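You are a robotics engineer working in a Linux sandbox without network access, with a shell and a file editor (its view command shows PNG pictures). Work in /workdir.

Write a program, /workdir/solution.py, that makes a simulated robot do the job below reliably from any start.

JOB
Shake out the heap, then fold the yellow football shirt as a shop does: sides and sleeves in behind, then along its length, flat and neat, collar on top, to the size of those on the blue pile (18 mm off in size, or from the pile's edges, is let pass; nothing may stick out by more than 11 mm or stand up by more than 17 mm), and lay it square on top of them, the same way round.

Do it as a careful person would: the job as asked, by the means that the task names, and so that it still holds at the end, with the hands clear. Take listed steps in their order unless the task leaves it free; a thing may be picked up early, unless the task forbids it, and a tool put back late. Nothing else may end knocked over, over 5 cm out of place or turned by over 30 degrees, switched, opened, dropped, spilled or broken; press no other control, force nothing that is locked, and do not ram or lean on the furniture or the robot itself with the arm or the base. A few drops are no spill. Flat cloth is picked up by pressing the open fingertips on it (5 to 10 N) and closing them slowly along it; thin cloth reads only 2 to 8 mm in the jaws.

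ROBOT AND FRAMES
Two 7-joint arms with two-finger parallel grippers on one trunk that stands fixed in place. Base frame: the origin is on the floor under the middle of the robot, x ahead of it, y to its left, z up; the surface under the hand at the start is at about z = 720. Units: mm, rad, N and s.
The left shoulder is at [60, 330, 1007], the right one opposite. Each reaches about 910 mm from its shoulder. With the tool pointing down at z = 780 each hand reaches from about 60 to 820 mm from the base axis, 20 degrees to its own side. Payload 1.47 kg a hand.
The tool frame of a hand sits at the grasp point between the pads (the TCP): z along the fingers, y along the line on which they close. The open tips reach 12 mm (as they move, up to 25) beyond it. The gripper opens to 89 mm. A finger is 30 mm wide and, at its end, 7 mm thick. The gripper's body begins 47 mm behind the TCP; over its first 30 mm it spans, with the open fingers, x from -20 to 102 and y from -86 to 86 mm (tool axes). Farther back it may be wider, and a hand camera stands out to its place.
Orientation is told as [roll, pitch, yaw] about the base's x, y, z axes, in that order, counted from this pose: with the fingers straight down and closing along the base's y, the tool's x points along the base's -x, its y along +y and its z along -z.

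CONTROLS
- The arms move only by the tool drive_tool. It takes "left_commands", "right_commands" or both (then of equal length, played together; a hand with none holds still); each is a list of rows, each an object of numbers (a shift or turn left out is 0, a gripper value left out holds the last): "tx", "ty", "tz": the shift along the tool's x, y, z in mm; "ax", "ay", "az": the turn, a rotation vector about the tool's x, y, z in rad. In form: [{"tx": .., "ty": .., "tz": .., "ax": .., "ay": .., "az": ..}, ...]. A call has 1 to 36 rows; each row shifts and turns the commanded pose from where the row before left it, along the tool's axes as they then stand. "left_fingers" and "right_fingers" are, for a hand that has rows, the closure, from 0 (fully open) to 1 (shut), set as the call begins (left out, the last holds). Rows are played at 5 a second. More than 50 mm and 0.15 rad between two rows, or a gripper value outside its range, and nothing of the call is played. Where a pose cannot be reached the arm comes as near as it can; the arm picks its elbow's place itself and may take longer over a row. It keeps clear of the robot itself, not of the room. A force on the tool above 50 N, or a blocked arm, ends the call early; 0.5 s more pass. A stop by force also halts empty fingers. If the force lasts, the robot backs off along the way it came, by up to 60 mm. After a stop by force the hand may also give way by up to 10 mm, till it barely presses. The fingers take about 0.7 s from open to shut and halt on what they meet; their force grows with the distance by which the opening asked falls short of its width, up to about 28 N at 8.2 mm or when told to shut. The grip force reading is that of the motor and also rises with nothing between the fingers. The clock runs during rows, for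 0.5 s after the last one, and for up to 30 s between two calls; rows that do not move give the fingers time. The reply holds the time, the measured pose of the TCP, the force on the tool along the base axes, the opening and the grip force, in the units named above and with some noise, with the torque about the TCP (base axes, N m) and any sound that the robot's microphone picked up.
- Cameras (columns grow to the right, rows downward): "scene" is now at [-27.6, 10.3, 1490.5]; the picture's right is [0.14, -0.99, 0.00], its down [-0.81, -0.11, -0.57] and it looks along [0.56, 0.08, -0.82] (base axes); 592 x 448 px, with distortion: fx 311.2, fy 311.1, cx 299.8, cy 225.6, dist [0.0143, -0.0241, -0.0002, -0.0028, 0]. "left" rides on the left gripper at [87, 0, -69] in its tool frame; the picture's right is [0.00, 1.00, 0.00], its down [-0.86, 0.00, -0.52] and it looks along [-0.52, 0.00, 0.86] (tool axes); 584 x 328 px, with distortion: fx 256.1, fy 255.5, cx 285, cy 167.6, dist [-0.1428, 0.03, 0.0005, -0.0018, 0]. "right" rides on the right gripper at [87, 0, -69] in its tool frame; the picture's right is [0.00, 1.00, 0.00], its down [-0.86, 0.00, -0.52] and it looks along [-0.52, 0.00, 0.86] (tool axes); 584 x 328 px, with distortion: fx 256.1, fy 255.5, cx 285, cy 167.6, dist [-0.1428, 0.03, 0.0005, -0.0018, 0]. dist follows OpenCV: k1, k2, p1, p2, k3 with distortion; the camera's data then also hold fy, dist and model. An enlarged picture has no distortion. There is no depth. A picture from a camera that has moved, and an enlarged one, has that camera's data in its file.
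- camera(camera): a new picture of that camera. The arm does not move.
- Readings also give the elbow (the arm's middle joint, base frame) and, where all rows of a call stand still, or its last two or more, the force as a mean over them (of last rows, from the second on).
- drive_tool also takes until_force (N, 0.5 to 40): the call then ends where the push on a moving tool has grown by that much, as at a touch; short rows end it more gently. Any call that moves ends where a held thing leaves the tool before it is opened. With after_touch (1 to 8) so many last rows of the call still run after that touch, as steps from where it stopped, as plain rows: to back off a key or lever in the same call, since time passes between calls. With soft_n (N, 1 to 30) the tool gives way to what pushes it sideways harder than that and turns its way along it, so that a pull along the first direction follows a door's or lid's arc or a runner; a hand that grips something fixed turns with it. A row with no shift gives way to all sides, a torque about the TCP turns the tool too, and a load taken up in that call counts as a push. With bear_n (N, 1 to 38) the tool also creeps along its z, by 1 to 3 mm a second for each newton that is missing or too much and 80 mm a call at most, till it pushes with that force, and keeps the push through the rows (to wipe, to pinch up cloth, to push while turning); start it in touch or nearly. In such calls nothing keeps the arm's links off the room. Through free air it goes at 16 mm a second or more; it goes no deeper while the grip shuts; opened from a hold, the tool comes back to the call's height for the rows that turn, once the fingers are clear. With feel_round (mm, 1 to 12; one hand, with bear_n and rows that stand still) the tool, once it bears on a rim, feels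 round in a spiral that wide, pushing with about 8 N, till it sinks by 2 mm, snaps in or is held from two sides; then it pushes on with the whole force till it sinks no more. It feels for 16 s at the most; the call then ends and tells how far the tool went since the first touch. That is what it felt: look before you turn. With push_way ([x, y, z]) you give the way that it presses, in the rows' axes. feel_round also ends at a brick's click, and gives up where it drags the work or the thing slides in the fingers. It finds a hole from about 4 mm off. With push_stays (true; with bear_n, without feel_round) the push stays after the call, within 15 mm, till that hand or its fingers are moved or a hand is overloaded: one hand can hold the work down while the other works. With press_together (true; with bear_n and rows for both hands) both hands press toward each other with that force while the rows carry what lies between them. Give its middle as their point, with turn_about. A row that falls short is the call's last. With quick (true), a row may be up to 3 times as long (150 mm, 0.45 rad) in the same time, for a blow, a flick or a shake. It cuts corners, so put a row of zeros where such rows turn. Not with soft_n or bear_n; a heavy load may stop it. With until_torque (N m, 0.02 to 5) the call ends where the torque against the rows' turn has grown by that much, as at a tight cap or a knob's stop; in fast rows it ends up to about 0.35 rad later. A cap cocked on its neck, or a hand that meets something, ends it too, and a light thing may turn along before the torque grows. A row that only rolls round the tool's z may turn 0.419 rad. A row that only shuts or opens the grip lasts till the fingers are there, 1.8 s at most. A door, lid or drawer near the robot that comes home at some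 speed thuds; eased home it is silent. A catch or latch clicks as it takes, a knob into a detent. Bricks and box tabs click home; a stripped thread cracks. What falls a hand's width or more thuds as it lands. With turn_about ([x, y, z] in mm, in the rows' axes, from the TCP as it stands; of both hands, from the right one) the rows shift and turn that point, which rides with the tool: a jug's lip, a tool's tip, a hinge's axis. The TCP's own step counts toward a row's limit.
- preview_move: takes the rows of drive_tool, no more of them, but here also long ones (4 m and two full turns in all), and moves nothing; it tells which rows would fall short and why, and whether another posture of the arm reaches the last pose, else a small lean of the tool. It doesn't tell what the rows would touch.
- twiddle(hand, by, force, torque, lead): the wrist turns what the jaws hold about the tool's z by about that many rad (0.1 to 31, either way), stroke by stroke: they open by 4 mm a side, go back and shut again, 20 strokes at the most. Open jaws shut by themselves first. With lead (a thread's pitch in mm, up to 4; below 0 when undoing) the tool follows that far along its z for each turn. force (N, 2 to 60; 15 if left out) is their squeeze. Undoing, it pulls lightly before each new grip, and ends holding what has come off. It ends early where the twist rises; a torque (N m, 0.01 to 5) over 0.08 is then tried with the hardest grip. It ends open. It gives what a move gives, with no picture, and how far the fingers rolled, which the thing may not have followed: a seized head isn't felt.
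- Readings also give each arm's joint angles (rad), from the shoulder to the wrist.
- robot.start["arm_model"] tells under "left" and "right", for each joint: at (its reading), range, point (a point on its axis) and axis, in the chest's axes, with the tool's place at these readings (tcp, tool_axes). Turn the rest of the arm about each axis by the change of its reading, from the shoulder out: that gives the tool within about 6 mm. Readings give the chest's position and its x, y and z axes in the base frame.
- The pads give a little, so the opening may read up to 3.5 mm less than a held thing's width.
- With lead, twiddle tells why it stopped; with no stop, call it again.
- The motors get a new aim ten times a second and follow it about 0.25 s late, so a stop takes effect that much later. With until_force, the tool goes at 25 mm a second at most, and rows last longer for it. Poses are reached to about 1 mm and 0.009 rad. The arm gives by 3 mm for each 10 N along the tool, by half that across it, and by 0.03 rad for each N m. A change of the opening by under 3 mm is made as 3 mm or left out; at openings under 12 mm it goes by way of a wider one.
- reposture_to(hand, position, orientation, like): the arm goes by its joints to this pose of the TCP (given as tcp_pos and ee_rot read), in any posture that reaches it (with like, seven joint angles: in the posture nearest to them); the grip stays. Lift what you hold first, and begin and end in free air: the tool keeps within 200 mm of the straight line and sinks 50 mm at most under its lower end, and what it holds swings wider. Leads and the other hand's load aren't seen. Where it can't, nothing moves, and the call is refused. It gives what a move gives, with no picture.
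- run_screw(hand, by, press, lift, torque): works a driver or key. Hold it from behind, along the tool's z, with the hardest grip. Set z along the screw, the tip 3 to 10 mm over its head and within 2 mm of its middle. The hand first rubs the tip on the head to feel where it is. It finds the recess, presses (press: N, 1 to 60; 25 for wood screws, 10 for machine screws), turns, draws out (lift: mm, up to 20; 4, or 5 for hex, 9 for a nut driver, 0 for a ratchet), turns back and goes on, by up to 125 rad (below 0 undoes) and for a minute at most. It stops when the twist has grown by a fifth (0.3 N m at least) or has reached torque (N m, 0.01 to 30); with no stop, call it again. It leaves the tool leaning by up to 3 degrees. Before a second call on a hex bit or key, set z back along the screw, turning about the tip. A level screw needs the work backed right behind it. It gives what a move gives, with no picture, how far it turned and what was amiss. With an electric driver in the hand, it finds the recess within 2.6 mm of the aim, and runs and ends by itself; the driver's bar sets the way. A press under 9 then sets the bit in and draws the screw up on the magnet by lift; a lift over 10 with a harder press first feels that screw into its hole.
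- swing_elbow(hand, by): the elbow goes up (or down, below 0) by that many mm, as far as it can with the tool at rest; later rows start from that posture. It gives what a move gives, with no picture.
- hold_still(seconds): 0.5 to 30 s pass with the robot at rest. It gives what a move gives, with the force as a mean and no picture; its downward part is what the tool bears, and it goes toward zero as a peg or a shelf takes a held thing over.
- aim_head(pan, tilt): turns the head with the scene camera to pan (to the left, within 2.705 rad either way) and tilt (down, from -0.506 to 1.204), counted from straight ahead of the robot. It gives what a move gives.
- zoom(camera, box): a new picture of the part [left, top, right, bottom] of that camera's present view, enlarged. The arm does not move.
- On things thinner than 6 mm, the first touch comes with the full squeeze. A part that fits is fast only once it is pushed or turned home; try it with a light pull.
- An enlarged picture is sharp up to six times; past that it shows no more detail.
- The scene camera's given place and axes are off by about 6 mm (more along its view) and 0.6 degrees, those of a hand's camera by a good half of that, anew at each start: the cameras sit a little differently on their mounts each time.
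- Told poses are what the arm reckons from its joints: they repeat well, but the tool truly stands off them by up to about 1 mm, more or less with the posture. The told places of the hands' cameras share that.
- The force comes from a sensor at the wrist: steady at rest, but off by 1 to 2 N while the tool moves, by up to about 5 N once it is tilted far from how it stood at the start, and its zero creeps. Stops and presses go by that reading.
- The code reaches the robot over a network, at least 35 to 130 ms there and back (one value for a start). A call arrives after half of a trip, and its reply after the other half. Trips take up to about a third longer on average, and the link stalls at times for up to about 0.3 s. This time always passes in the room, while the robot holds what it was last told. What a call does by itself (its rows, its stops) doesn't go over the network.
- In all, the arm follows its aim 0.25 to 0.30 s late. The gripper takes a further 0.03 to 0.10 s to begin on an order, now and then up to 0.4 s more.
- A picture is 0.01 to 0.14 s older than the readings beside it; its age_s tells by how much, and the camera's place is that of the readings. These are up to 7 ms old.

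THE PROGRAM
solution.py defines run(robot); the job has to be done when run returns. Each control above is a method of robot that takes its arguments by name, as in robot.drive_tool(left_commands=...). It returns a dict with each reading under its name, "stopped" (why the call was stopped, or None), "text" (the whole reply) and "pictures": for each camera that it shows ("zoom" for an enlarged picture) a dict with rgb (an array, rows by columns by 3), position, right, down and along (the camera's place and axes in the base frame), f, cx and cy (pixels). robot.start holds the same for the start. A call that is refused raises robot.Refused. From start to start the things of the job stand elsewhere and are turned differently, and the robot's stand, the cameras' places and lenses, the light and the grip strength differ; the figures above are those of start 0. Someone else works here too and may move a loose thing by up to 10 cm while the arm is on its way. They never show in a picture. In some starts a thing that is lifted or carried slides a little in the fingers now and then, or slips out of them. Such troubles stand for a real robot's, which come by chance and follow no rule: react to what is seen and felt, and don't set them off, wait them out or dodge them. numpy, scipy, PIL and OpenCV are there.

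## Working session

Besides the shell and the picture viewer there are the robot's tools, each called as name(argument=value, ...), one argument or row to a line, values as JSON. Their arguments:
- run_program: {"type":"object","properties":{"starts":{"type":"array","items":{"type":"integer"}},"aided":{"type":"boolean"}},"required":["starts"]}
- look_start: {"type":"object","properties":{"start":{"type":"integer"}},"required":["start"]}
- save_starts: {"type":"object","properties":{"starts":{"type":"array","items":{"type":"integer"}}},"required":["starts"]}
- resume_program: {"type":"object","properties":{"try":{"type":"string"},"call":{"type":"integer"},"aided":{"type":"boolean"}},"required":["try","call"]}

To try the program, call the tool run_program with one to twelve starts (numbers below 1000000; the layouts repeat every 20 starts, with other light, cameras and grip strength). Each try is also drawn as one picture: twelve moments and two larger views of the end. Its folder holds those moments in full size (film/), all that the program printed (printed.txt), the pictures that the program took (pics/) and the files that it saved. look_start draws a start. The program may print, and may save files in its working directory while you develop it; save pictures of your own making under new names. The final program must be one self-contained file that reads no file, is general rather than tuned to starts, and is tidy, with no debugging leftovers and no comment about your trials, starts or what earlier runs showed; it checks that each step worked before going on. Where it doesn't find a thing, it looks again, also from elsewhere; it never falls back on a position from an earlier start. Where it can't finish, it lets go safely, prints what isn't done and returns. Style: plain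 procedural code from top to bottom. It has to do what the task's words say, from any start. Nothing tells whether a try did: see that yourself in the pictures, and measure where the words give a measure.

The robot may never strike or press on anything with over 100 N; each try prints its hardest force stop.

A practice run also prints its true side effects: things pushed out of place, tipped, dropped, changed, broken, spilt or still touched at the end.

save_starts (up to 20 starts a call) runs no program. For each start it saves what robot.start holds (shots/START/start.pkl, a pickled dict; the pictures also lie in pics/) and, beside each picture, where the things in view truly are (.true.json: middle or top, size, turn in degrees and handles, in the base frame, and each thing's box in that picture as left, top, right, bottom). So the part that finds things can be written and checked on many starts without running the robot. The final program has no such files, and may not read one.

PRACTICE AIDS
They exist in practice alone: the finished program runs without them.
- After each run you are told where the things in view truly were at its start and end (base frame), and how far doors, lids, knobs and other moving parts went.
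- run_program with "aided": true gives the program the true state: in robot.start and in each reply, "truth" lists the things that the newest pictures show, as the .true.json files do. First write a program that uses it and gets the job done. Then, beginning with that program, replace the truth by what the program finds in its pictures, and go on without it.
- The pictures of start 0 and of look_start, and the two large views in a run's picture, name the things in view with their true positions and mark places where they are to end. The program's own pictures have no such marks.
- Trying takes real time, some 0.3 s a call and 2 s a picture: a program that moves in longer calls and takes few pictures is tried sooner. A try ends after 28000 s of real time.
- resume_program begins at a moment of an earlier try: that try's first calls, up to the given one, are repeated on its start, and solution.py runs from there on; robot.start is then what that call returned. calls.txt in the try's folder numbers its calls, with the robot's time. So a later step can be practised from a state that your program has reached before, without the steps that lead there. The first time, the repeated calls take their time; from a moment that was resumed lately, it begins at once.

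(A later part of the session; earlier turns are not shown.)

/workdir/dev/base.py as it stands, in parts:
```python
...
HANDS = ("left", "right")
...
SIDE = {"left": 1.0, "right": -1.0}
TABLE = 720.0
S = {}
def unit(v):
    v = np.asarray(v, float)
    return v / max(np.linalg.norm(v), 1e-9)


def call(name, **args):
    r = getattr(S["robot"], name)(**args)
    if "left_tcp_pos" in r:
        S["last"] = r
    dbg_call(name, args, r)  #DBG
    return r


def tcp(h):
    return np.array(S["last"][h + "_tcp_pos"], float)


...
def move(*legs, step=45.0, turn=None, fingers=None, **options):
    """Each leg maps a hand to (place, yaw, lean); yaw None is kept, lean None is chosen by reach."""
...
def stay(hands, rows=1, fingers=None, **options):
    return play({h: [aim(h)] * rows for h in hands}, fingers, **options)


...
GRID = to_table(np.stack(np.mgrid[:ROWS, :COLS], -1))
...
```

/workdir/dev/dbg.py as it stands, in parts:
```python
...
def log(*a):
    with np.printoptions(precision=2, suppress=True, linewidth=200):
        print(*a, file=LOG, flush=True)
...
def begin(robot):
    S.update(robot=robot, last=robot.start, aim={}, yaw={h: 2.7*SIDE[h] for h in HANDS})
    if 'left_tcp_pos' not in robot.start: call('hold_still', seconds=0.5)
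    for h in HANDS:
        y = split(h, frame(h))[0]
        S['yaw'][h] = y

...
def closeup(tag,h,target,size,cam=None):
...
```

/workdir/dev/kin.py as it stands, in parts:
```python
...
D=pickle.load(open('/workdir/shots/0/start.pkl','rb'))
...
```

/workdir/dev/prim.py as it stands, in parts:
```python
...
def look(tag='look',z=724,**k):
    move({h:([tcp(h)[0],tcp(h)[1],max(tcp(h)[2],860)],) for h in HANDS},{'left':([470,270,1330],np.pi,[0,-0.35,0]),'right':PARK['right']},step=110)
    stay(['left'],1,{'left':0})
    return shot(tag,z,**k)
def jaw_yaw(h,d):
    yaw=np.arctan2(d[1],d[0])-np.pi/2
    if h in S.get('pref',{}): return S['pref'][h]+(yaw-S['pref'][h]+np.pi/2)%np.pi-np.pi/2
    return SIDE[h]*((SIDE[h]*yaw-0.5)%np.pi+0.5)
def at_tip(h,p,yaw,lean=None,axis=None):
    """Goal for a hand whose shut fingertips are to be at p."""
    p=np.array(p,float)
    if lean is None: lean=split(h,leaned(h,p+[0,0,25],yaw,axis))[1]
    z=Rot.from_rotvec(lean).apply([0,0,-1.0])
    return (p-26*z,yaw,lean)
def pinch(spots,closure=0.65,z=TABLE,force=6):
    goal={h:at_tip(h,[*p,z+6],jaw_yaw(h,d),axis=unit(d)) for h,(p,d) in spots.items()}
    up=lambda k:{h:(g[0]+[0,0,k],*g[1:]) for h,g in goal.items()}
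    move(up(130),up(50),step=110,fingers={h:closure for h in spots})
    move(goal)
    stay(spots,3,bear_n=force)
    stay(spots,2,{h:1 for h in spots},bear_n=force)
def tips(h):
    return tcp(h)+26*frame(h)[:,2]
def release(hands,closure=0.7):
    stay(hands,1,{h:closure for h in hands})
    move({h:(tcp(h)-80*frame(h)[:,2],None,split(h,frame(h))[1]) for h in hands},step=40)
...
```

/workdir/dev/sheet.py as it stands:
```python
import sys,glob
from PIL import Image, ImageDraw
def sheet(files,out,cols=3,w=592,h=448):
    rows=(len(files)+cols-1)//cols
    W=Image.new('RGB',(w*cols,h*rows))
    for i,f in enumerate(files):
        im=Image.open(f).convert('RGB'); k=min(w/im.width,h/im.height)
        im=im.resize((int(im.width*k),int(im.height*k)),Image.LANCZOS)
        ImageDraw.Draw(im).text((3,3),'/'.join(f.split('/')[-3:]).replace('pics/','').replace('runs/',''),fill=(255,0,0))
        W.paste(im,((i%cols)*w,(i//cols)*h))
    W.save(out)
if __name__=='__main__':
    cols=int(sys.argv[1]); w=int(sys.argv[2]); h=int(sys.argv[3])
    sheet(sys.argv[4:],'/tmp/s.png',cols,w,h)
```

View /tmp/s.png

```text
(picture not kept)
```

```bash
cd /workdir/dev; ls ../runs/007_start0 ../runs/007_start0/pics; cat e4.py; python3 sheet.py 2 800 500 ../runs/007_start0/m*.png ../runs/007_start0/pics/*scene.png ../runs/007_start0/pics/*zoom.png ../runs/006_start0/m04_fling.png
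```

```text
../runs/007_start0:
calls.txt
film
film.png
log.txt
m01_flat.png
pics
printed.txt
solution.py
v01_flat.png

../runs/007_start0/pics:
064_scene.json
064_scene.png
073_left.json
073_left.png
074_zoom.json
074_zoom.png
def pair(c,z,w,a,yaws=None,lean=None):
    d=np.array([-np.sin(a),np.cos(a),0])*w/2
    c=np.array([*c,z])
    return {h:(c+SIDE[h]*d,None if yaws is None else yaws[h]+a,None if lean is None else lean.get(h)) for h in HANDS}
def run(robot):
    begin(robot)
    B=np.array([725.,512]); D=np.array([442.,155])
    line=unit(B-D); n=np.array([line[1],-line[0]])
    pinch({'right':(D,np.array([1.,0])),'left':(B,np.array([0.26,-0.97]))},0.6)
    a0=np.arctan2(-line[0],line[1])
    yaws={h:S['yaw'][h]-a0 for h in HANDS}
    log('yaws',S['yaw'],a0)
    yaws={'left':np.pi*1.5,'right':-np.pi/2} if False else yaws
    w=np.linalg.norm(B-D)
    move({h:(tcp(h)+[0,0,150],) for h in HANDS},pair([500,200],1220,w,0),step=60)
    for k in range(6):
        move(pair([500,200],1220,w,0))
        f=S['last']['right_ft_force'][1]-S['last']['left_ft_force'][1]
        log('w',w,f)
        if f>4: break
        w+=15
    call('aim_head',pan=0.36,tilt=0.75)
    call('camera',camera='scene')
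    w-=15
    y={h:S['yaw'][h] for h in HANDS}
    y['left']+=np.pi if y['left']<1 else 0
    y={'left':None,'right':None}
    def P(c,z,a,l=None):
        g=pair(c,z,w,a,None,l)
        return {h:(g[h][0],S0[h]+a,g[h][2]) for h in HANDS}
    S0=dict(S['yaw']); log(S0)
    if S0['left']<1.5: S0['left']+=0.8
    move(P([500,100],1220,-0.8),P([505,-60],1180,-np.pi/2),step=60)
    move(P([505,-40],1100,-np.pi/2),P([505,250],810,-np.pi/2,{'right':[0.4,0,0]}),P([505,330],765,-np.pi/2,{'right':[0.4,0,0]}))
    release(HANDS)
    move({'right':([300,100,950],)})
    view,mask=look(); dbg_save('flat',view,mask)
    call('zoom',camera='left',box=[130,20,440,260])
```

View /tmp/s.png

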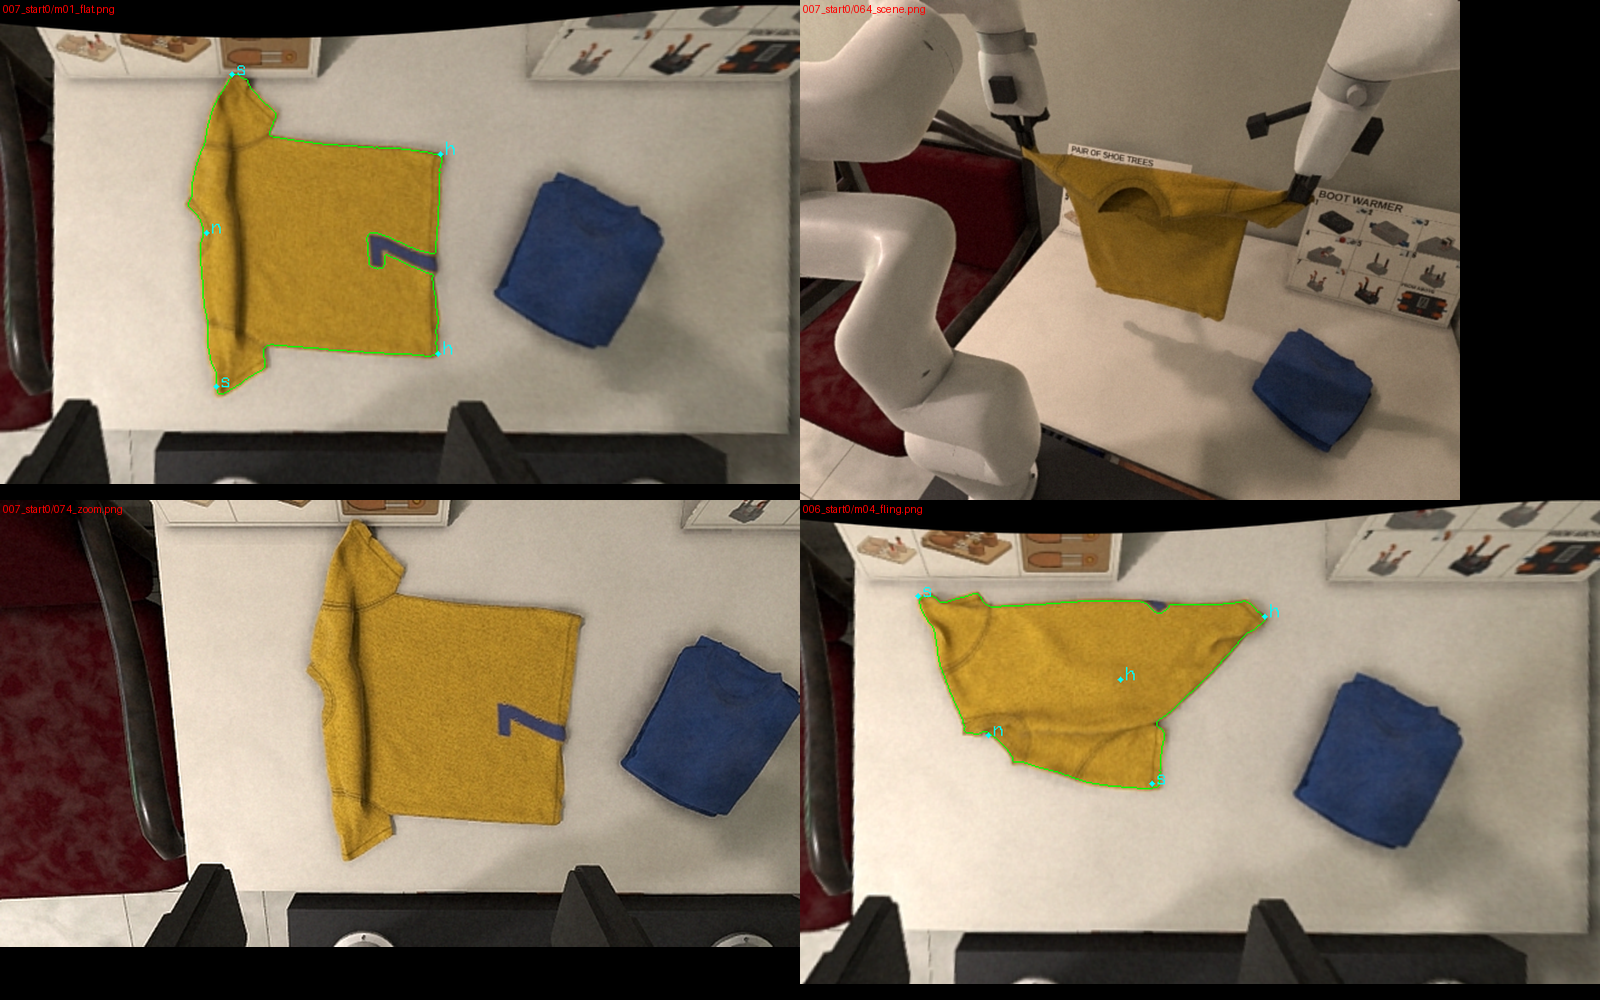

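```bash
cd /workdir/dev; grep truth ../runs/007_start0/log.txt; cat > e11.py <<'EOF'
def run(robot):
    begin(robot)
    d=np.array([0,1.])
    S['pref']={'left':np.pi,'right':-np.pi}
    pinch({'left':(np.array([632.,7]),d),'right':(np.array([332.,12]),d)})
    w=np.linalg.norm((tips('left')-tips('right'))[:2])+3
    yl,yr=S['yaw']['left'],S['yaw']['right']
    def P(y,z,x=490):
        return {'left':at_tip('left',[x+w/2,y,z],yl),'right':at_tip('right',[x-w/2,y,z],yr)}
    move(P(20,780,482),P(380,1140),P(440,1250),step=45)
    stay(HANDS,5)
    call('aim_head',pan=0.7,tilt=0.85)
    call('camera',camera='scene')
    move(P(440,1180),P(20,770),P(-30,732),step=45)
    release(HANDS)
    look('b')
EOF
cat base.py dbg.py prim.py e11.py > ../solution.py; python3 mock.py 0 ../runs/008_start0/v01_flat.png
```

```text
        truth [[501.0, 12.0, 847.0], [501.0, 330.0, 840.0], [522.0, 457.0, 1204.0], [502.0, -61.0, 1196.0]] neck [443.0, 211.0, 1141.0] open 0.18 top 1214.0
        truth [[315.0, -2.0, 725.0], [646.0, -7.0, 732.0], [778.0, 338.0, 741.0], [262.0, 364.0, 726.0]] neck [515.0, 380.0, 722.0] open 0.83 top 755.0
        truth [[315.0, -2.0, 725.0], [646.0, -7.0, 732.0], [778.0, 338.0, 741.0], [262.0, 364.0, 726.0]] neck [515.0, 380.0, 722.0] open 0.83 top 755.0
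done 14 calls 22 s
```

resume_program(
  try="007_start0",
  call=54,
  aided=true,
)

```text
start 0: the program ran to its end; ended at 142 s after 14 calls; force stops 0; side effects: none; picture: runs/015_start0/film.png
truly, at the start (base frame, mm): yellow football shirt middle [451.0, 50.0, 755.0], its own corners (two of the hem, then the upper outer ends) [[532.0, 45.0, 722.0], [456.0, 27.0, 721.0], [434.0, 148.0, 721.0], [512.0, -23.0, 723.0]], the middle of its top edge [360.0, 103.0, 721.0], 17% lying open; folded blue shirt middle [477.0, -218.0, 751.0], turned -115.0 degrees; folded blue shirt middle [471.0, -220.0, 730.0], turned -118.0 degrees
truly, at the end (base frame, mm): yellow football shirt middle [505.0, 197.0, 725.0], its own corners (two of the hem, then the upper outer ends) [[318.0, -47.0, 722.0], [651.0, -50.0, 731.0], [697.0, 261.0, 721.0], [304.0, 292.0, 721.0]], the middle of its top edge [519.0, 413.0, 722.0], 91% lying open; folded blue shirt middle [477.0, -218.0, 751.0], turned -115.0 degrees; folded blue shirt middle [471.0, -220.0, 730.0], turned -118.0 degrees
```

```bash
cd /workdir/dev; grep -E "truth|TEXT" ../runs/015_start0/log.txt;  python3 sheet.py 2 700 560 ../runs/015_start0/m01_b.png ../runs/015_start0/pics/*scene.png
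```

```text
        truth [[328.0, 446.0, 1236.0], [647.0, 438.0, 1258.0], [708.0, 396.0, 883.0], [322.0, 451.0, 876.0]] neck [526.0, 429.0, 800.0] open 0.12 top 1267.0
        truth [[318.0, -47.0, 722.0], [651.0, -50.0, 731.0], [697.0, 261.0, 721.0], [304.0, 292.0, 721.0]] neck [519.0, 413.0, 722.0] open 0.91 top 753.0
```

View /tmp/s.png

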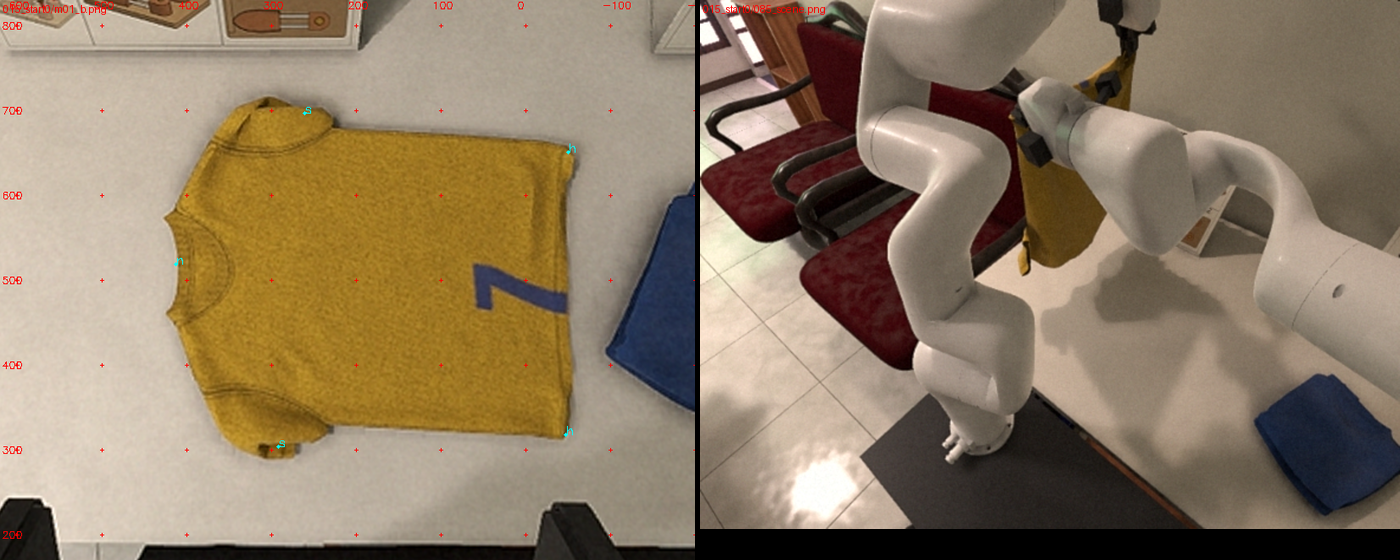

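```bash
cd /workdir/dev; sed -n 38,54p ../runs/007_start0/calls.txt | tr '\n' ';'; grep -E "^w |yaws|left'" ../runs/007_start0/log.txt | cut -c1-170 | head -20; grep -A2 "#8\|#9\|#10" ../runs/007_start0/log.txt | cut -c1-150
```

```text
38 80.2 s drive_tool;39 81.5 s drive_tool;40 82.9 s drive_tool;41 88.8 s drive_tool;42 92.2 s drive_tool;43 93.9 s drive_tool;44 94.8 s drive_tool;45 95.7 s drive_tool;46 96.6 s drive_tool;47 97.8 s aim_head;48 97.9 s camera;49 100.9 s drive_tool;50 105.3 s drive_tool;51 107.4 s drive_tool;52 108.6 s drive_tool;53 110.5 s drive_tool;54 112.9 s drive_tool;yaws {'left': np.float64(3.407192807200836), 'right': np.float64(-1.5689969999967497)} -0.6702843382008689
w 455.56338746655223 0.8999999999999999
w 470.56338746655223 1.5
w 485.56338746655223 2.3
w 500.56338746655223 4.2
{'left': np.float64(3.4081853071795862), 'right': np.float64(-1.5732312636542374)}
  #18 camera {'camera': 'left'}
  #19 zoom {'camera': 'left', 'box': [130, 20, 440, 260]}
  #8 t=95.7 r=378 drive_tool {'left_commands': 1, 'right_commands': 1} 
        l [499.0, 442.3, 1218.8] [0.0, 0.002, -2.875] F [0.1, -1.3, -0.4] o 3.2 q [-0.145, 0.056, -0.113, 1.236, 0.007, 1.848, 0.01] e [127.0, 346.0, 
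        r [499.4, -41.7, 1220.2] [0.119, 0.071, -1.569] F [-0.1, 1.0, -0.6] o 4.1 q [0.241, 0.216, 0.438, 1.086, -0.108, 1.723, -0.927] e [160.9, -282
--
  #9 t=96.6 r=381 drive_tool {'left_commands': 1, 'right_commands': 1} 
        l [500.2, 450.8, 1220.6] [-0.002, 0.002, -2.875] F [0.0, -1.8, -0.5] o 3.2 q [-0.155, 0.073, -0.122, 1.208, 0.007, 1.859, -0.007] e [131.9, 34
        r [499.5, -50.1, 1219.3] [0.101, 0.066, -1.569] F [-0.2, 2.4, -0.6] o 4.1 q [0.229, 0.215, 0.433, 1.082, -0.099, 1.742, -0.944] e [161.1, -283
--
  #10 t=97.8 r=384 aim_head {'pan': 0.36, 'tilt': 0.75} 
  #11 camera {'camera': 'scene'}
        truth [[501.0, 12.0, 847.0], [501.0, 330.0, 840.0], [522.0, 457.0, 1204.0], [502.0, -61.0, 1196.0]] neck [443.0, 211.0, 1141.0] open 0.18 top 
```

```bash
cd /workdir/dev; cat > e12.py <<'EOF'
def run(robot):
    begin(robot)
    t=S['last']['time']
    d=np.array([0,1.])
    if t>140:
        S['pref']={'left':np.pi,'right':-np.pi}
        pinch({'left':(np.array([708.,-22]),d),'right':(np.array([400.,-24]),d)})
        p={h:tips(h) for h in HANDS}
        for dy,z in ((-10,750),(-50,775),(-70,775),(-70,770)):
            move({h:at_tip(h,[p[h][0],p[h][1]+dy,z],S['yaw'][h]) for h in HANDS},step=15)
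        move({h:at_tip(h,[p[h][0],p[h][1]-50,740],S['yaw'][h]) for h in HANDS},step=15)
    elif t>110:
        B=np.array([297.,312]); D=np.array([328.,12])
        pinch({'right':(D,np.array([1.,0])),'left':(B,unit([0.87,0.5]))},0.65)
        w=np.linalg.norm((tips('left')-tips('right'))[:2]); log('w',w)
        yl,yr=S['yaw']['left'],S['yaw']['right']
        a0=np.arctan2(D[0]-B[0],B[1]-D[1])
        def P(x,z,a=0.0,y=150):
            e=np.array([-np.sin(a),np.cos(a),0])*w/2
            return {h:at_tip(h,np.array([x,y,z])+SIDE[h]*e,(yl if h=='left' else yr)+a-a0) for h in HANDS}
        move(P(340,800,a0),P(480,1260),step=60)
        move(P(480,1170),P(480,1170),P(480,1260),P(480,1260),P(480,1170),P(480,1170),P(480,1260),step=100)
        call('aim_head',pan=0.3,tilt=0.75)
        call('camera',camera='scene')
        a=-0.18
        move(P(260,1240,a,140),P(260,1170,a,140),P(640,770,a,140),P(680,730,a,140),step=45)
    else:
        w=486
        yl,yr=S['yaw']['left'],S['yaw']['right']
        def P(y,z,a=-np.pi/2,x=505):
            e=np.array([-np.sin(a),np.cos(a),0])*w/2
            return {h:at_tip(h,np.array([x,y,z])+SIDE[h]*e,(yl if h=='left' else yr)+a) for h in HANDS}
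        move(P(100,1200,-0.8),P(0,1150),step=60)
        move(P(0,1080),P(250,840),P(300,800),P(290,770),P(255,728),step=35)
    release(HANDS)
    move({'right':([330,tcp('right')[1]-150,950],)})
    look('b')
EOF
cat base.py dbg.py prim.py e12.py > ../solution.py; python3 mock.py 0 ../runs/008_start0/v01_flat.png
```

```text
call 1  left SHORT 4 at [ 502.  222. 1106.] q [ 0.74 -0.21 -0.43  1.88 -0.12  1.32 -3.05]
call 2  left SHORT 3 at [ 731.   -7. 1139.] q [-0.25  1.14  1.77  1.12 -1.55  1.28 -3.05]
done 8 calls 15 s
```

resume_program(
  try="008_start0",
  call=72,
  aided=true,
)

```text
start 0: the program ran to its end; ended at 170 s after 15 calls; force stops 0; side effects: none; picture: runs/016_start0/film.png
truly, at the start (base frame, mm): yellow football shirt middle [451.0, 50.0, 755.0], its own corners (two of the hem, then the upper outer ends) [[532.0, 45.0, 722.0], [456.0, 27.0, 721.0], [434.0, 148.0, 721.0], [512.0, -23.0, 723.0]], the middle of its top edge [360.0, 103.0, 721.0], 17% lying open; folded blue shirt middle [477.0, -218.0, 751.0], turned -115.0 degrees; folded blue shirt middle [471.0, -220.0, 730.0], turned -118.0 degrees
truly, at the end (base frame, mm): yellow football shirt middle [539.0, 133.0, 725.0], its own corners (two of the hem, then the upper outer ends) [[722.0, -111.0, 730.0], [389.0, -84.0, 747.0], [281.0, 245.0, 721.0], [753.0, 271.0, 739.0]], the middle of its top edge [527.0, 346.0, 722.0], 90% lying open; folded blue shirt middle [477.0, -218.0, 751.0], turned -115.0 degrees; folded blue shirt middle [471.0, -220.0, 730.0], turned -118.0 degrees
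```

resume_program(
  try="007_start0",
  call=54,
  aided=true,
)

```text
start 0: the program ran to its end; ended at 143 s after 15 calls; force stops 0; side effects: none; picture: runs/017_start0/film.png
truly, at the start (base frame, mm): yellow football shirt middle [451.0, 50.0, 755.0], its own corners (two of the hem, then the upper outer ends) [[532.0, 45.0, 722.0], [456.0, 27.0, 721.0], [434.0, 148.0, 721.0], [512.0, -23.0, 723.0]], the middle of its top edge [360.0, 103.0, 721.0], 17% lying open; folded blue shirt middle [477.0, -218.0, 751.0], turned -115.0 degrees; folded blue shirt middle [471.0, -220.0, 730.0], turned -118.0 degrees
truly, at the end (base frame, mm): yellow football shirt middle [520.0, 195.0, 728.0], its own corners (two of the hem, then the upper outer ends) [[703.0, -30.0, 732.0], [372.0, -36.0, 724.0], [289.0, 242.0, 721.0], [682.0, 340.0, 747.0]], the middle of its top edge [457.0, 320.0, 748.0], 74% lying open; folded blue shirt middle [477.0, -218.0, 751.0], turned -115.0 degrees; folded blue shirt middle [471.0, -220.0, 730.0], turned -118.0 degrees
```

resume_program(
  try="007_start0",
  call=47,
  aided=true,
)

```text
start 0: the program ran to its end; ended at 115 s after 8 calls; force stops 0; side effects: none; picture: runs/018_start0/film.png
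truly, at the start (base frame, mm): yellow football shirt middle [451.0, 50.0, 755.0], its own corners (two of the hem, then the upper outer ends) [[532.0, 45.0, 722.0], [456.0, 27.0, 721.0], [434.0, 148.0, 721.0], [512.0, -23.0, 723.0]], the middle of its top edge [360.0, 103.0, 721.0], 17% lying open; folded blue shirt middle [477.0, -218.0, 751.0], turned -115.0 degrees; folded blue shirt middle [471.0, -220.0, 730.0], turned -118.0 degrees
truly, at the end (base frame, mm): yellow football shirt middle [507.0, 207.0, 727.0], its own corners (two of the hem, then the upper outer ends) [[309.0, -6.0, 726.0], [617.0, -7.0, 722.0], [777.0, 287.0, 736.0], [267.0, 281.0, 724.0]], the middle of its top edge [527.0, 346.0, 723.0], 73% lying open; folded blue shirt middle [477.0, -218.0, 751.0], turned -115.0 degrees; folded blue shirt middle [471.0, -220.0, 730.0], turned -118.0 degrees
call 2 ['left hand out of reach, approached as far as the arm can: row 14 (row 14: the arm would meet the other arm; short by 11.0 mm and 0.0 rad)', 'right hand out of reach, approached as far as the arm can: row 14 (row 14: the arm would meet the other arm; short by 29.0 mm and 0.0 rad)'] None
call 4 ['right hand out of reach, approached as far as the arm can: row 1 (row 1: the arm would meet the other arm; short by 26.0 mm and 0.0 rad)'] None
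```

```bash
cd /workdir/dev; grep -hE "truth|^w " ../runs/01[678]_start0/log.txt;  python3 sheet.py 2 700 560 ../runs/01[678]_start0/m01_b.png ../runs/017_start0/pics/*scene.png
```

```text
        truth [[722.0, -111.0, 730.0], [389.0, -84.0, 747.0], [281.0, 245.0, 721.0], [753.0, 271.0, 739.0]] neck [527.0, 346.0, 722.0] open 0.9 top 755.0
w 301.1988659233484
        truth [[477.0, -13.0, 1253.0], [488.0, -41.0, 946.0], [520.0, 263.0, 793.0], [443.0, 345.0, 1229.0]] neck [447.0, 287.0, 1000.0] open 0.1 top 1274.0
        truth [[703.0, -30.0, 732.0], [372.0, -36.0, 724.0], [289.0, 242.0, 721.0], [682.0, 340.0, 747.0]] neck [457.0, 320.0, 748.0] open 0.74 top 778.0
        truth [[309.0, -6.0, 726.0], [617.0, -7.0, 722.0], [777.0, 287.0, 736.0], [267.0, 281.0, 724.0]] neck [527.0, 346.0, 723.0] open 0.73 top 750.0
```

View /tmp/s.png

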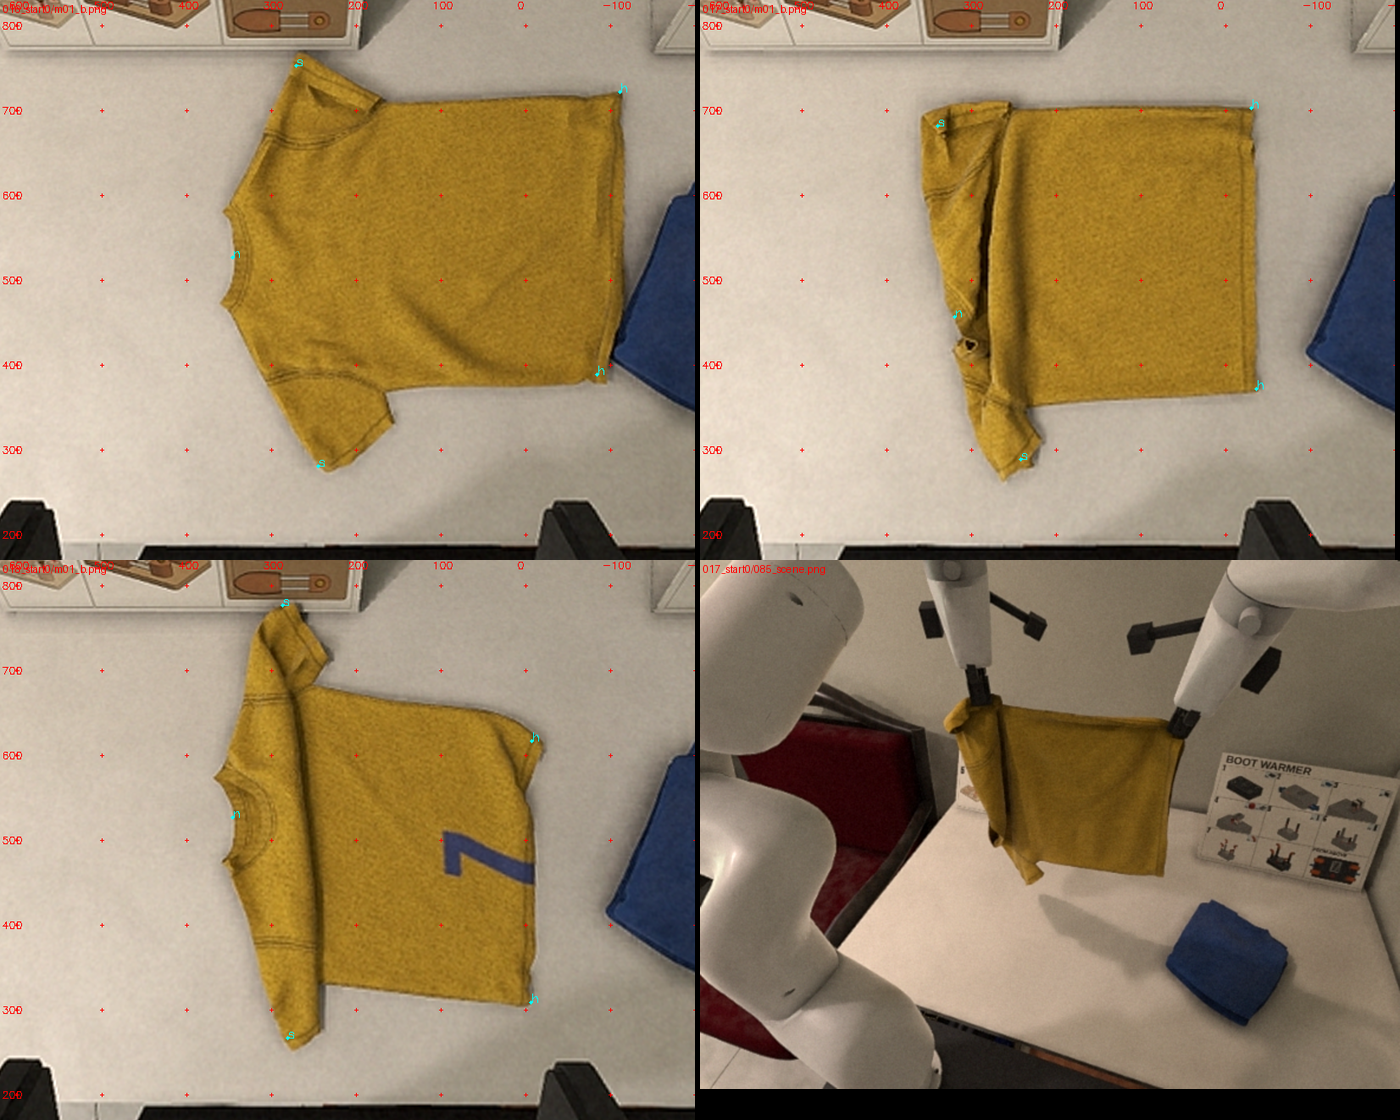

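```bash
cd /workdir/dev; ls ../runs/008_start0/film; python3 - <<'EOF'
from PIL import Image
import glob
im=Image.open('../runs/008_start0/pics/091_scene.png'); print(im.size)
a=im.crop((180,60,440,320)).resize((780,780),Image.LANCZOS)
b=Image.open('../runs/008_start0/film.png').crop((0,0,1280,600))
s=Image.new('RGB',(780+1280,780)); s.paste(a,(0,0)); s.paste(b,(780,0)); s.resize((1545,585)).save('/tmp/s.png')
EOF
```

```text
00_76s.png
01_81s.png
02_89s.png
03_94s.png
04_101s.png
05_107s.png
06_113s.png
07_125s.png
08_132s.png
09_132s.png
10_139s.png
11_145s.png
(592, 448)
```

View /tmp/s.png

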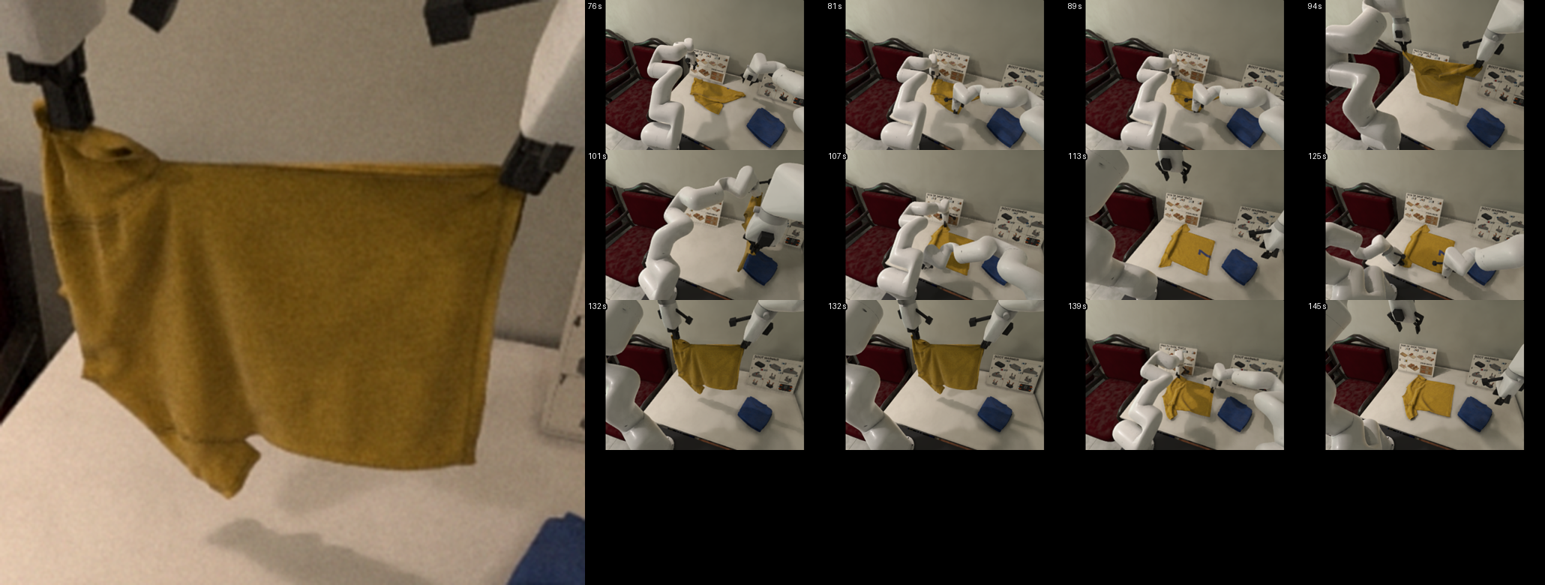

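```bash
cd /workdir/dev; tail -2 ../runs/016_start0/calls.txt; cat > e13.py <<'EOF'
def run(robot):
    begin(robot)
    n=unit([0.9,-0.43]); e=np.array([-n[1],n[0]])
    mid=np.array([735.,212])
    y=jaw_yaw('left',e)
    P=lambda s,z:{'left':at_tip('left',[*(mid+n*s),z],y,axis=e)}
    move(P(-65,850),P(-65,780),step=100,fingers={'left':0.65})
    move(P(-65,728),step=30)
    move(P(15,728),P(30,745),P(30,800),step=12)
    look('b')
    move({'left':([560,230,950],np.pi,[0,-0.35,0])},step=100)
    closeup('far1','left',[700,230,730],260)
EOF
cat base.py dbg.py prim.py e13.py > ../solution.py; python3 mock.py 0 ../runs/008_start0/v01_flat.png
```

```text
86 170.2 s drive_tool
87 170.3 s zoom
done 9 calls 11 s
```

resume_program(
  try="016_start0",
  call=86,
  aided=true,
)

```text
start 0: the program ran to its end; ended at 185 s after 9 calls; force stops 0; side effects: none; picture: runs/019_start0/film.png
truly, at the start (base frame, mm): yellow football shirt middle [451.0, 50.0, 755.0], its own corners (two of the hem, then the upper outer ends) [[532.0, 45.0, 722.0], [456.0, 27.0, 721.0], [434.0, 148.0, 721.0], [512.0, -23.0, 723.0]], the middle of its top edge [360.0, 103.0, 721.0], 17% lying open; folded blue shirt middle [477.0, -218.0, 751.0], turned -115.0 degrees; folded blue shirt middle [471.0, -220.0, 730.0], turned -118.0 degrees
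truly, at the end (base frame, mm): yellow football shirt middle [575.0, 129.0, 725.0], its own corners (two of the hem, then the upper outer ends) [[720.0, -136.0, 731.0], [387.0, -87.0, 736.0], [329.0, 274.0, 721.0], [762.0, 214.0, 762.0]], the middle of its top edge [598.0, 339.0, 722.0], 91% lying open; folded blue shirt middle [477.0, -218.0, 751.0], turned -115.0 degrees; folded blue shirt middle [471.0, -220.0, 730.0], turned -118.0 degrees; leaflet middle [873.0, 410.0, 853.0], turned -89.0 degrees
```

```bash
cd /workdir/dev; python3 sheet.py 2 700 560 ../runs/019_start0/m01_b.png ../runs/019_start0/c_*.png; cut -c1-120 ../runs/019_start0/log.txt | head -8
```

```text
  #1 t=172.2 r=126 drive_tool {'left_commands': 6, 'left_fingers': 0.65, 'quick': True} 
        l [676.3, 241.6, 805.8] [0.0, 0.0, 2.697] F [-0.1, -0.2, -0.7] o 30.4 q [0.466, 0.74, -0.422, 1.522, 0.346, 0.95
  #2 t=173.3 r=129 drive_tool {'left_commands': 2} 
        l [677.4, 241.3, 755.2] [0.0, 0.003, 2.697] F [0.0, 0.1, 0.2] o 30.4 q [0.443, 0.826, -0.384, 1.529, 0.374, 0.85
  #3 t=176.8 r=149 drive_tool {'left_commands': 14} 
        l [759.5, 201.2, 825.3] [0.0, 0.12, 2.7] F [0.0, 0.0, -0.3] o 30.4 q [0.368, 0.955, -0.342, 1.089, 0.36, 1.035, 
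  #4 t=179.6 r=156 drive_tool {'left_commands': 7, 'right_commands': 7, 'quick': True} 
        l [471.2, 269.2, 1328.5] [-0.007, 0.351, 3.136] F [0.5, 0.5, 0.1] o 30.4 q [0.728, -0.215, -0.401, 1.267, -0.199
```

View /tmp/s.png

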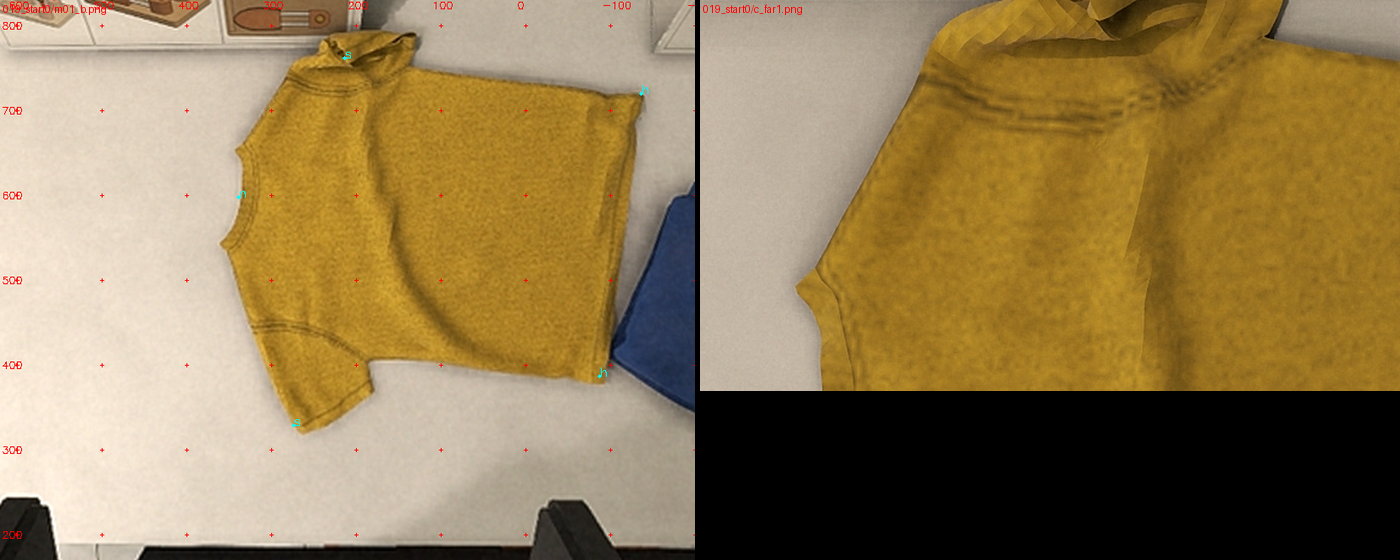

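```bash
cd /workdir/dev; cat >> prim.py <<'EOF'
def across(a): return np.array([a[1],-a[0]])
def spot(pose,u,v): return pose[0]+u*across(pose[1])+v*pose[1]
def truth_pose():
    c=np.array(S['truth']['own_corners'])[:,:2]; O=c[:2].mean(0)
    return O,unit(np.array(S['truth']['neck'][:2])-O),c
def fold_to(goal,lift=0.8,end=14,step=25):
    start={h:tips(h) for h in goal}
    legs=[]
    for a in np.linspace(0,np.pi,9)[1:]:
        leg={}
        for h in goal:
            d=goal[h]-start[h][:2]; r=np.linalg.norm(d)/2
            leg[h]=at_tip(h,np.r_[start[h][:2]+d*(1-np.cos(a))/2,TABLE+max(lift*r,30)*np.sin(a)+end*a/np.pi],S['yaw'][h])
        legs.append(leg)
    move(*legs,step=step)
def strip_pose(mask):
    P=GRID[mask].astype(np.float32); (c,wh,ang)=cv2.minAreaRect(P)
    a=np.array([np.cos(np.radians(ang)),np.sin(np.radians(ang))])
    if abs(a[1])<0.7: a=across(a)
    a=a*np.sign(a[1]); u=P@across(a); v=P@a
    log('strip',np.ptp(u)+2,np.ptp(v)+2,a,c)
    return (across(a)*(u.min()+u.max())/2+a*v.min(),a),np.ptp(u)+2,np.ptp(v)+2
EOF
cat > e14.py <<'EOF'
def run(robot):
    begin(robot)
    w=370
    def P(x,z,a=0.0,y=170):
        d=np.array([-np.sin(a),np.cos(a),0])*w/2
        return {h:(np.array([x,y,z])+SIDE[h]*d,SIDE[h]*np.pi/2+a) for h in HANDS}
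    a=-0.2
    move(P(260,1290,a,225),P(260,1230,a,225),P(640,800,a,225),P(665,760,a,225),step=45)
    release(HANDS)
    look('laid')
    O,a,c=truth_pose(); e=unit(c[0]-c[1]); e=e*np.sign(e[0]); a=np.array([-e[1],e[0]]); pose=(O,a)
    S['pref']={'left':np.pi,'right':-np.pi}
    pinch({h:(spot(pose,SIDE[h]*152,10),a) for h in HANDS})
    pose=(np.array([495.,-35]),np.array([0,1.]))
    move({h:at_tip(h,tips(h)+[0,-10,20],S['yaw'][h]) for h in HANDS},{h:at_tip(h,[*spot(pose,SIDE[h]*153,25),740],SIDE[h]*np.pi) for h in HANDS},{h:at_tip(h,[*spot(pose,SIDE[h]*153,15),728],SIDE[h]*np.pi) for h in HANDS},step=18)
    release(HANDS)
    S['pref']={}
    look('flat')
    O,a,c=truth_pose(); pose=(O,a); b=across(a)
    for s in (1,-1):
        grip={'left':(222,325) if s>0 else (225,312),'right':(156,18)}
        pinch({h:(spot(pose,s*u,v),b) for h,(u,v) in grip.items()})
        fold_to({h:spot(pose,s*(2*108-u+12),v) for h,(u,v) in grip.items()})
        release(HANDS,0.55)
        view,mask=look('side',728)
    strip_pose(mask)
EOF
cat base.py dbg.py prim.py e14.py > ../solution.py
```

```text
(no output)
```

resume_program(
  try="008_start0",
  call=67,
  aided=true,
)

```text
start 0: the program ran to its end; ended at 203 s after 36 calls; force stops 0; side effects: none; picture: runs/020_start0/film.png
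truly, at the start (base frame, mm): yellow football shirt middle [451.0, 50.0, 755.0], its own corners (two of the hem, then the upper outer ends) [[532.0, 45.0, 722.0], [456.0, 27.0, 721.0], [434.0, 148.0, 721.0], [512.0, -23.0, 723.0]], the middle of its top edge [360.0, 103.0, 721.0], 17% lying open; folded blue shirt middle [477.0, -218.0, 751.0], turned -115.0 degrees; folded blue shirt middle [471.0, -220.0, 730.0], turned -118.0 degrees
truly, at the end (base frame, mm): yellow football shirt middle [490.0, 208.0, 728.0], its own corners (two of the hem, then the upper outer ends) [[535.0, -39.0, 743.0], [418.0, -36.0, 731.0], [464.0, 287.0, 740.0], [488.0, 334.0, 737.0]], the middle of its top edge [491.0, 421.0, 722.0], 56% lying open; folded blue shirt middle [477.0, -218.0, 751.0], turned -115.0 degrees; folded blue shirt middle [471.0, -220.0, 730.0], turned -118.0 degrees
```

```bash
cd /workdir/dev; grep -hE "truth|^w |strip|TEXT" ../runs/020_start0/log.txt;  python3 sheet.py 2 700 560 ../runs/020_start0/m0*.png
```

```text
        truth [[686.0, 39.0, 742.0], [371.0, 26.0, 723.0], [264.0, 311.0, 721.0], [702.0, 432.0, 746.0]] neck [491.0, 435.0, 722.0] open 0.82 top 753.0
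        truth [[656.0, -31.0, 738.0], [340.0, -37.0, 722.0], [251.0, 297.0, 721.0], [708.0, 347.0, 746.0]] neck [485.0, 424.0, 722.0] open 0.91 top 751.0
        truth [[549.0, -35.0, 743.0], [352.0, -36.0, 722.0], [253.0, 297.0, 721.0], [487.0, 337.0, 736.0]] neck [494.0, 424.0, 722.0] open 0.72 top 768.0
        truth [[535.0, -39.0, 743.0], [418.0, -36.0, 731.0], [464.0, 287.0, 740.0], [488.0, 334.0, 737.0]] neck [491.0, 421.0, 722.0] open 0.56 top 768.0
strip 227.94698842063326 483.4914849148006 [-0.03  1.  ] (485.84716796875, 190.73696899414062)
```

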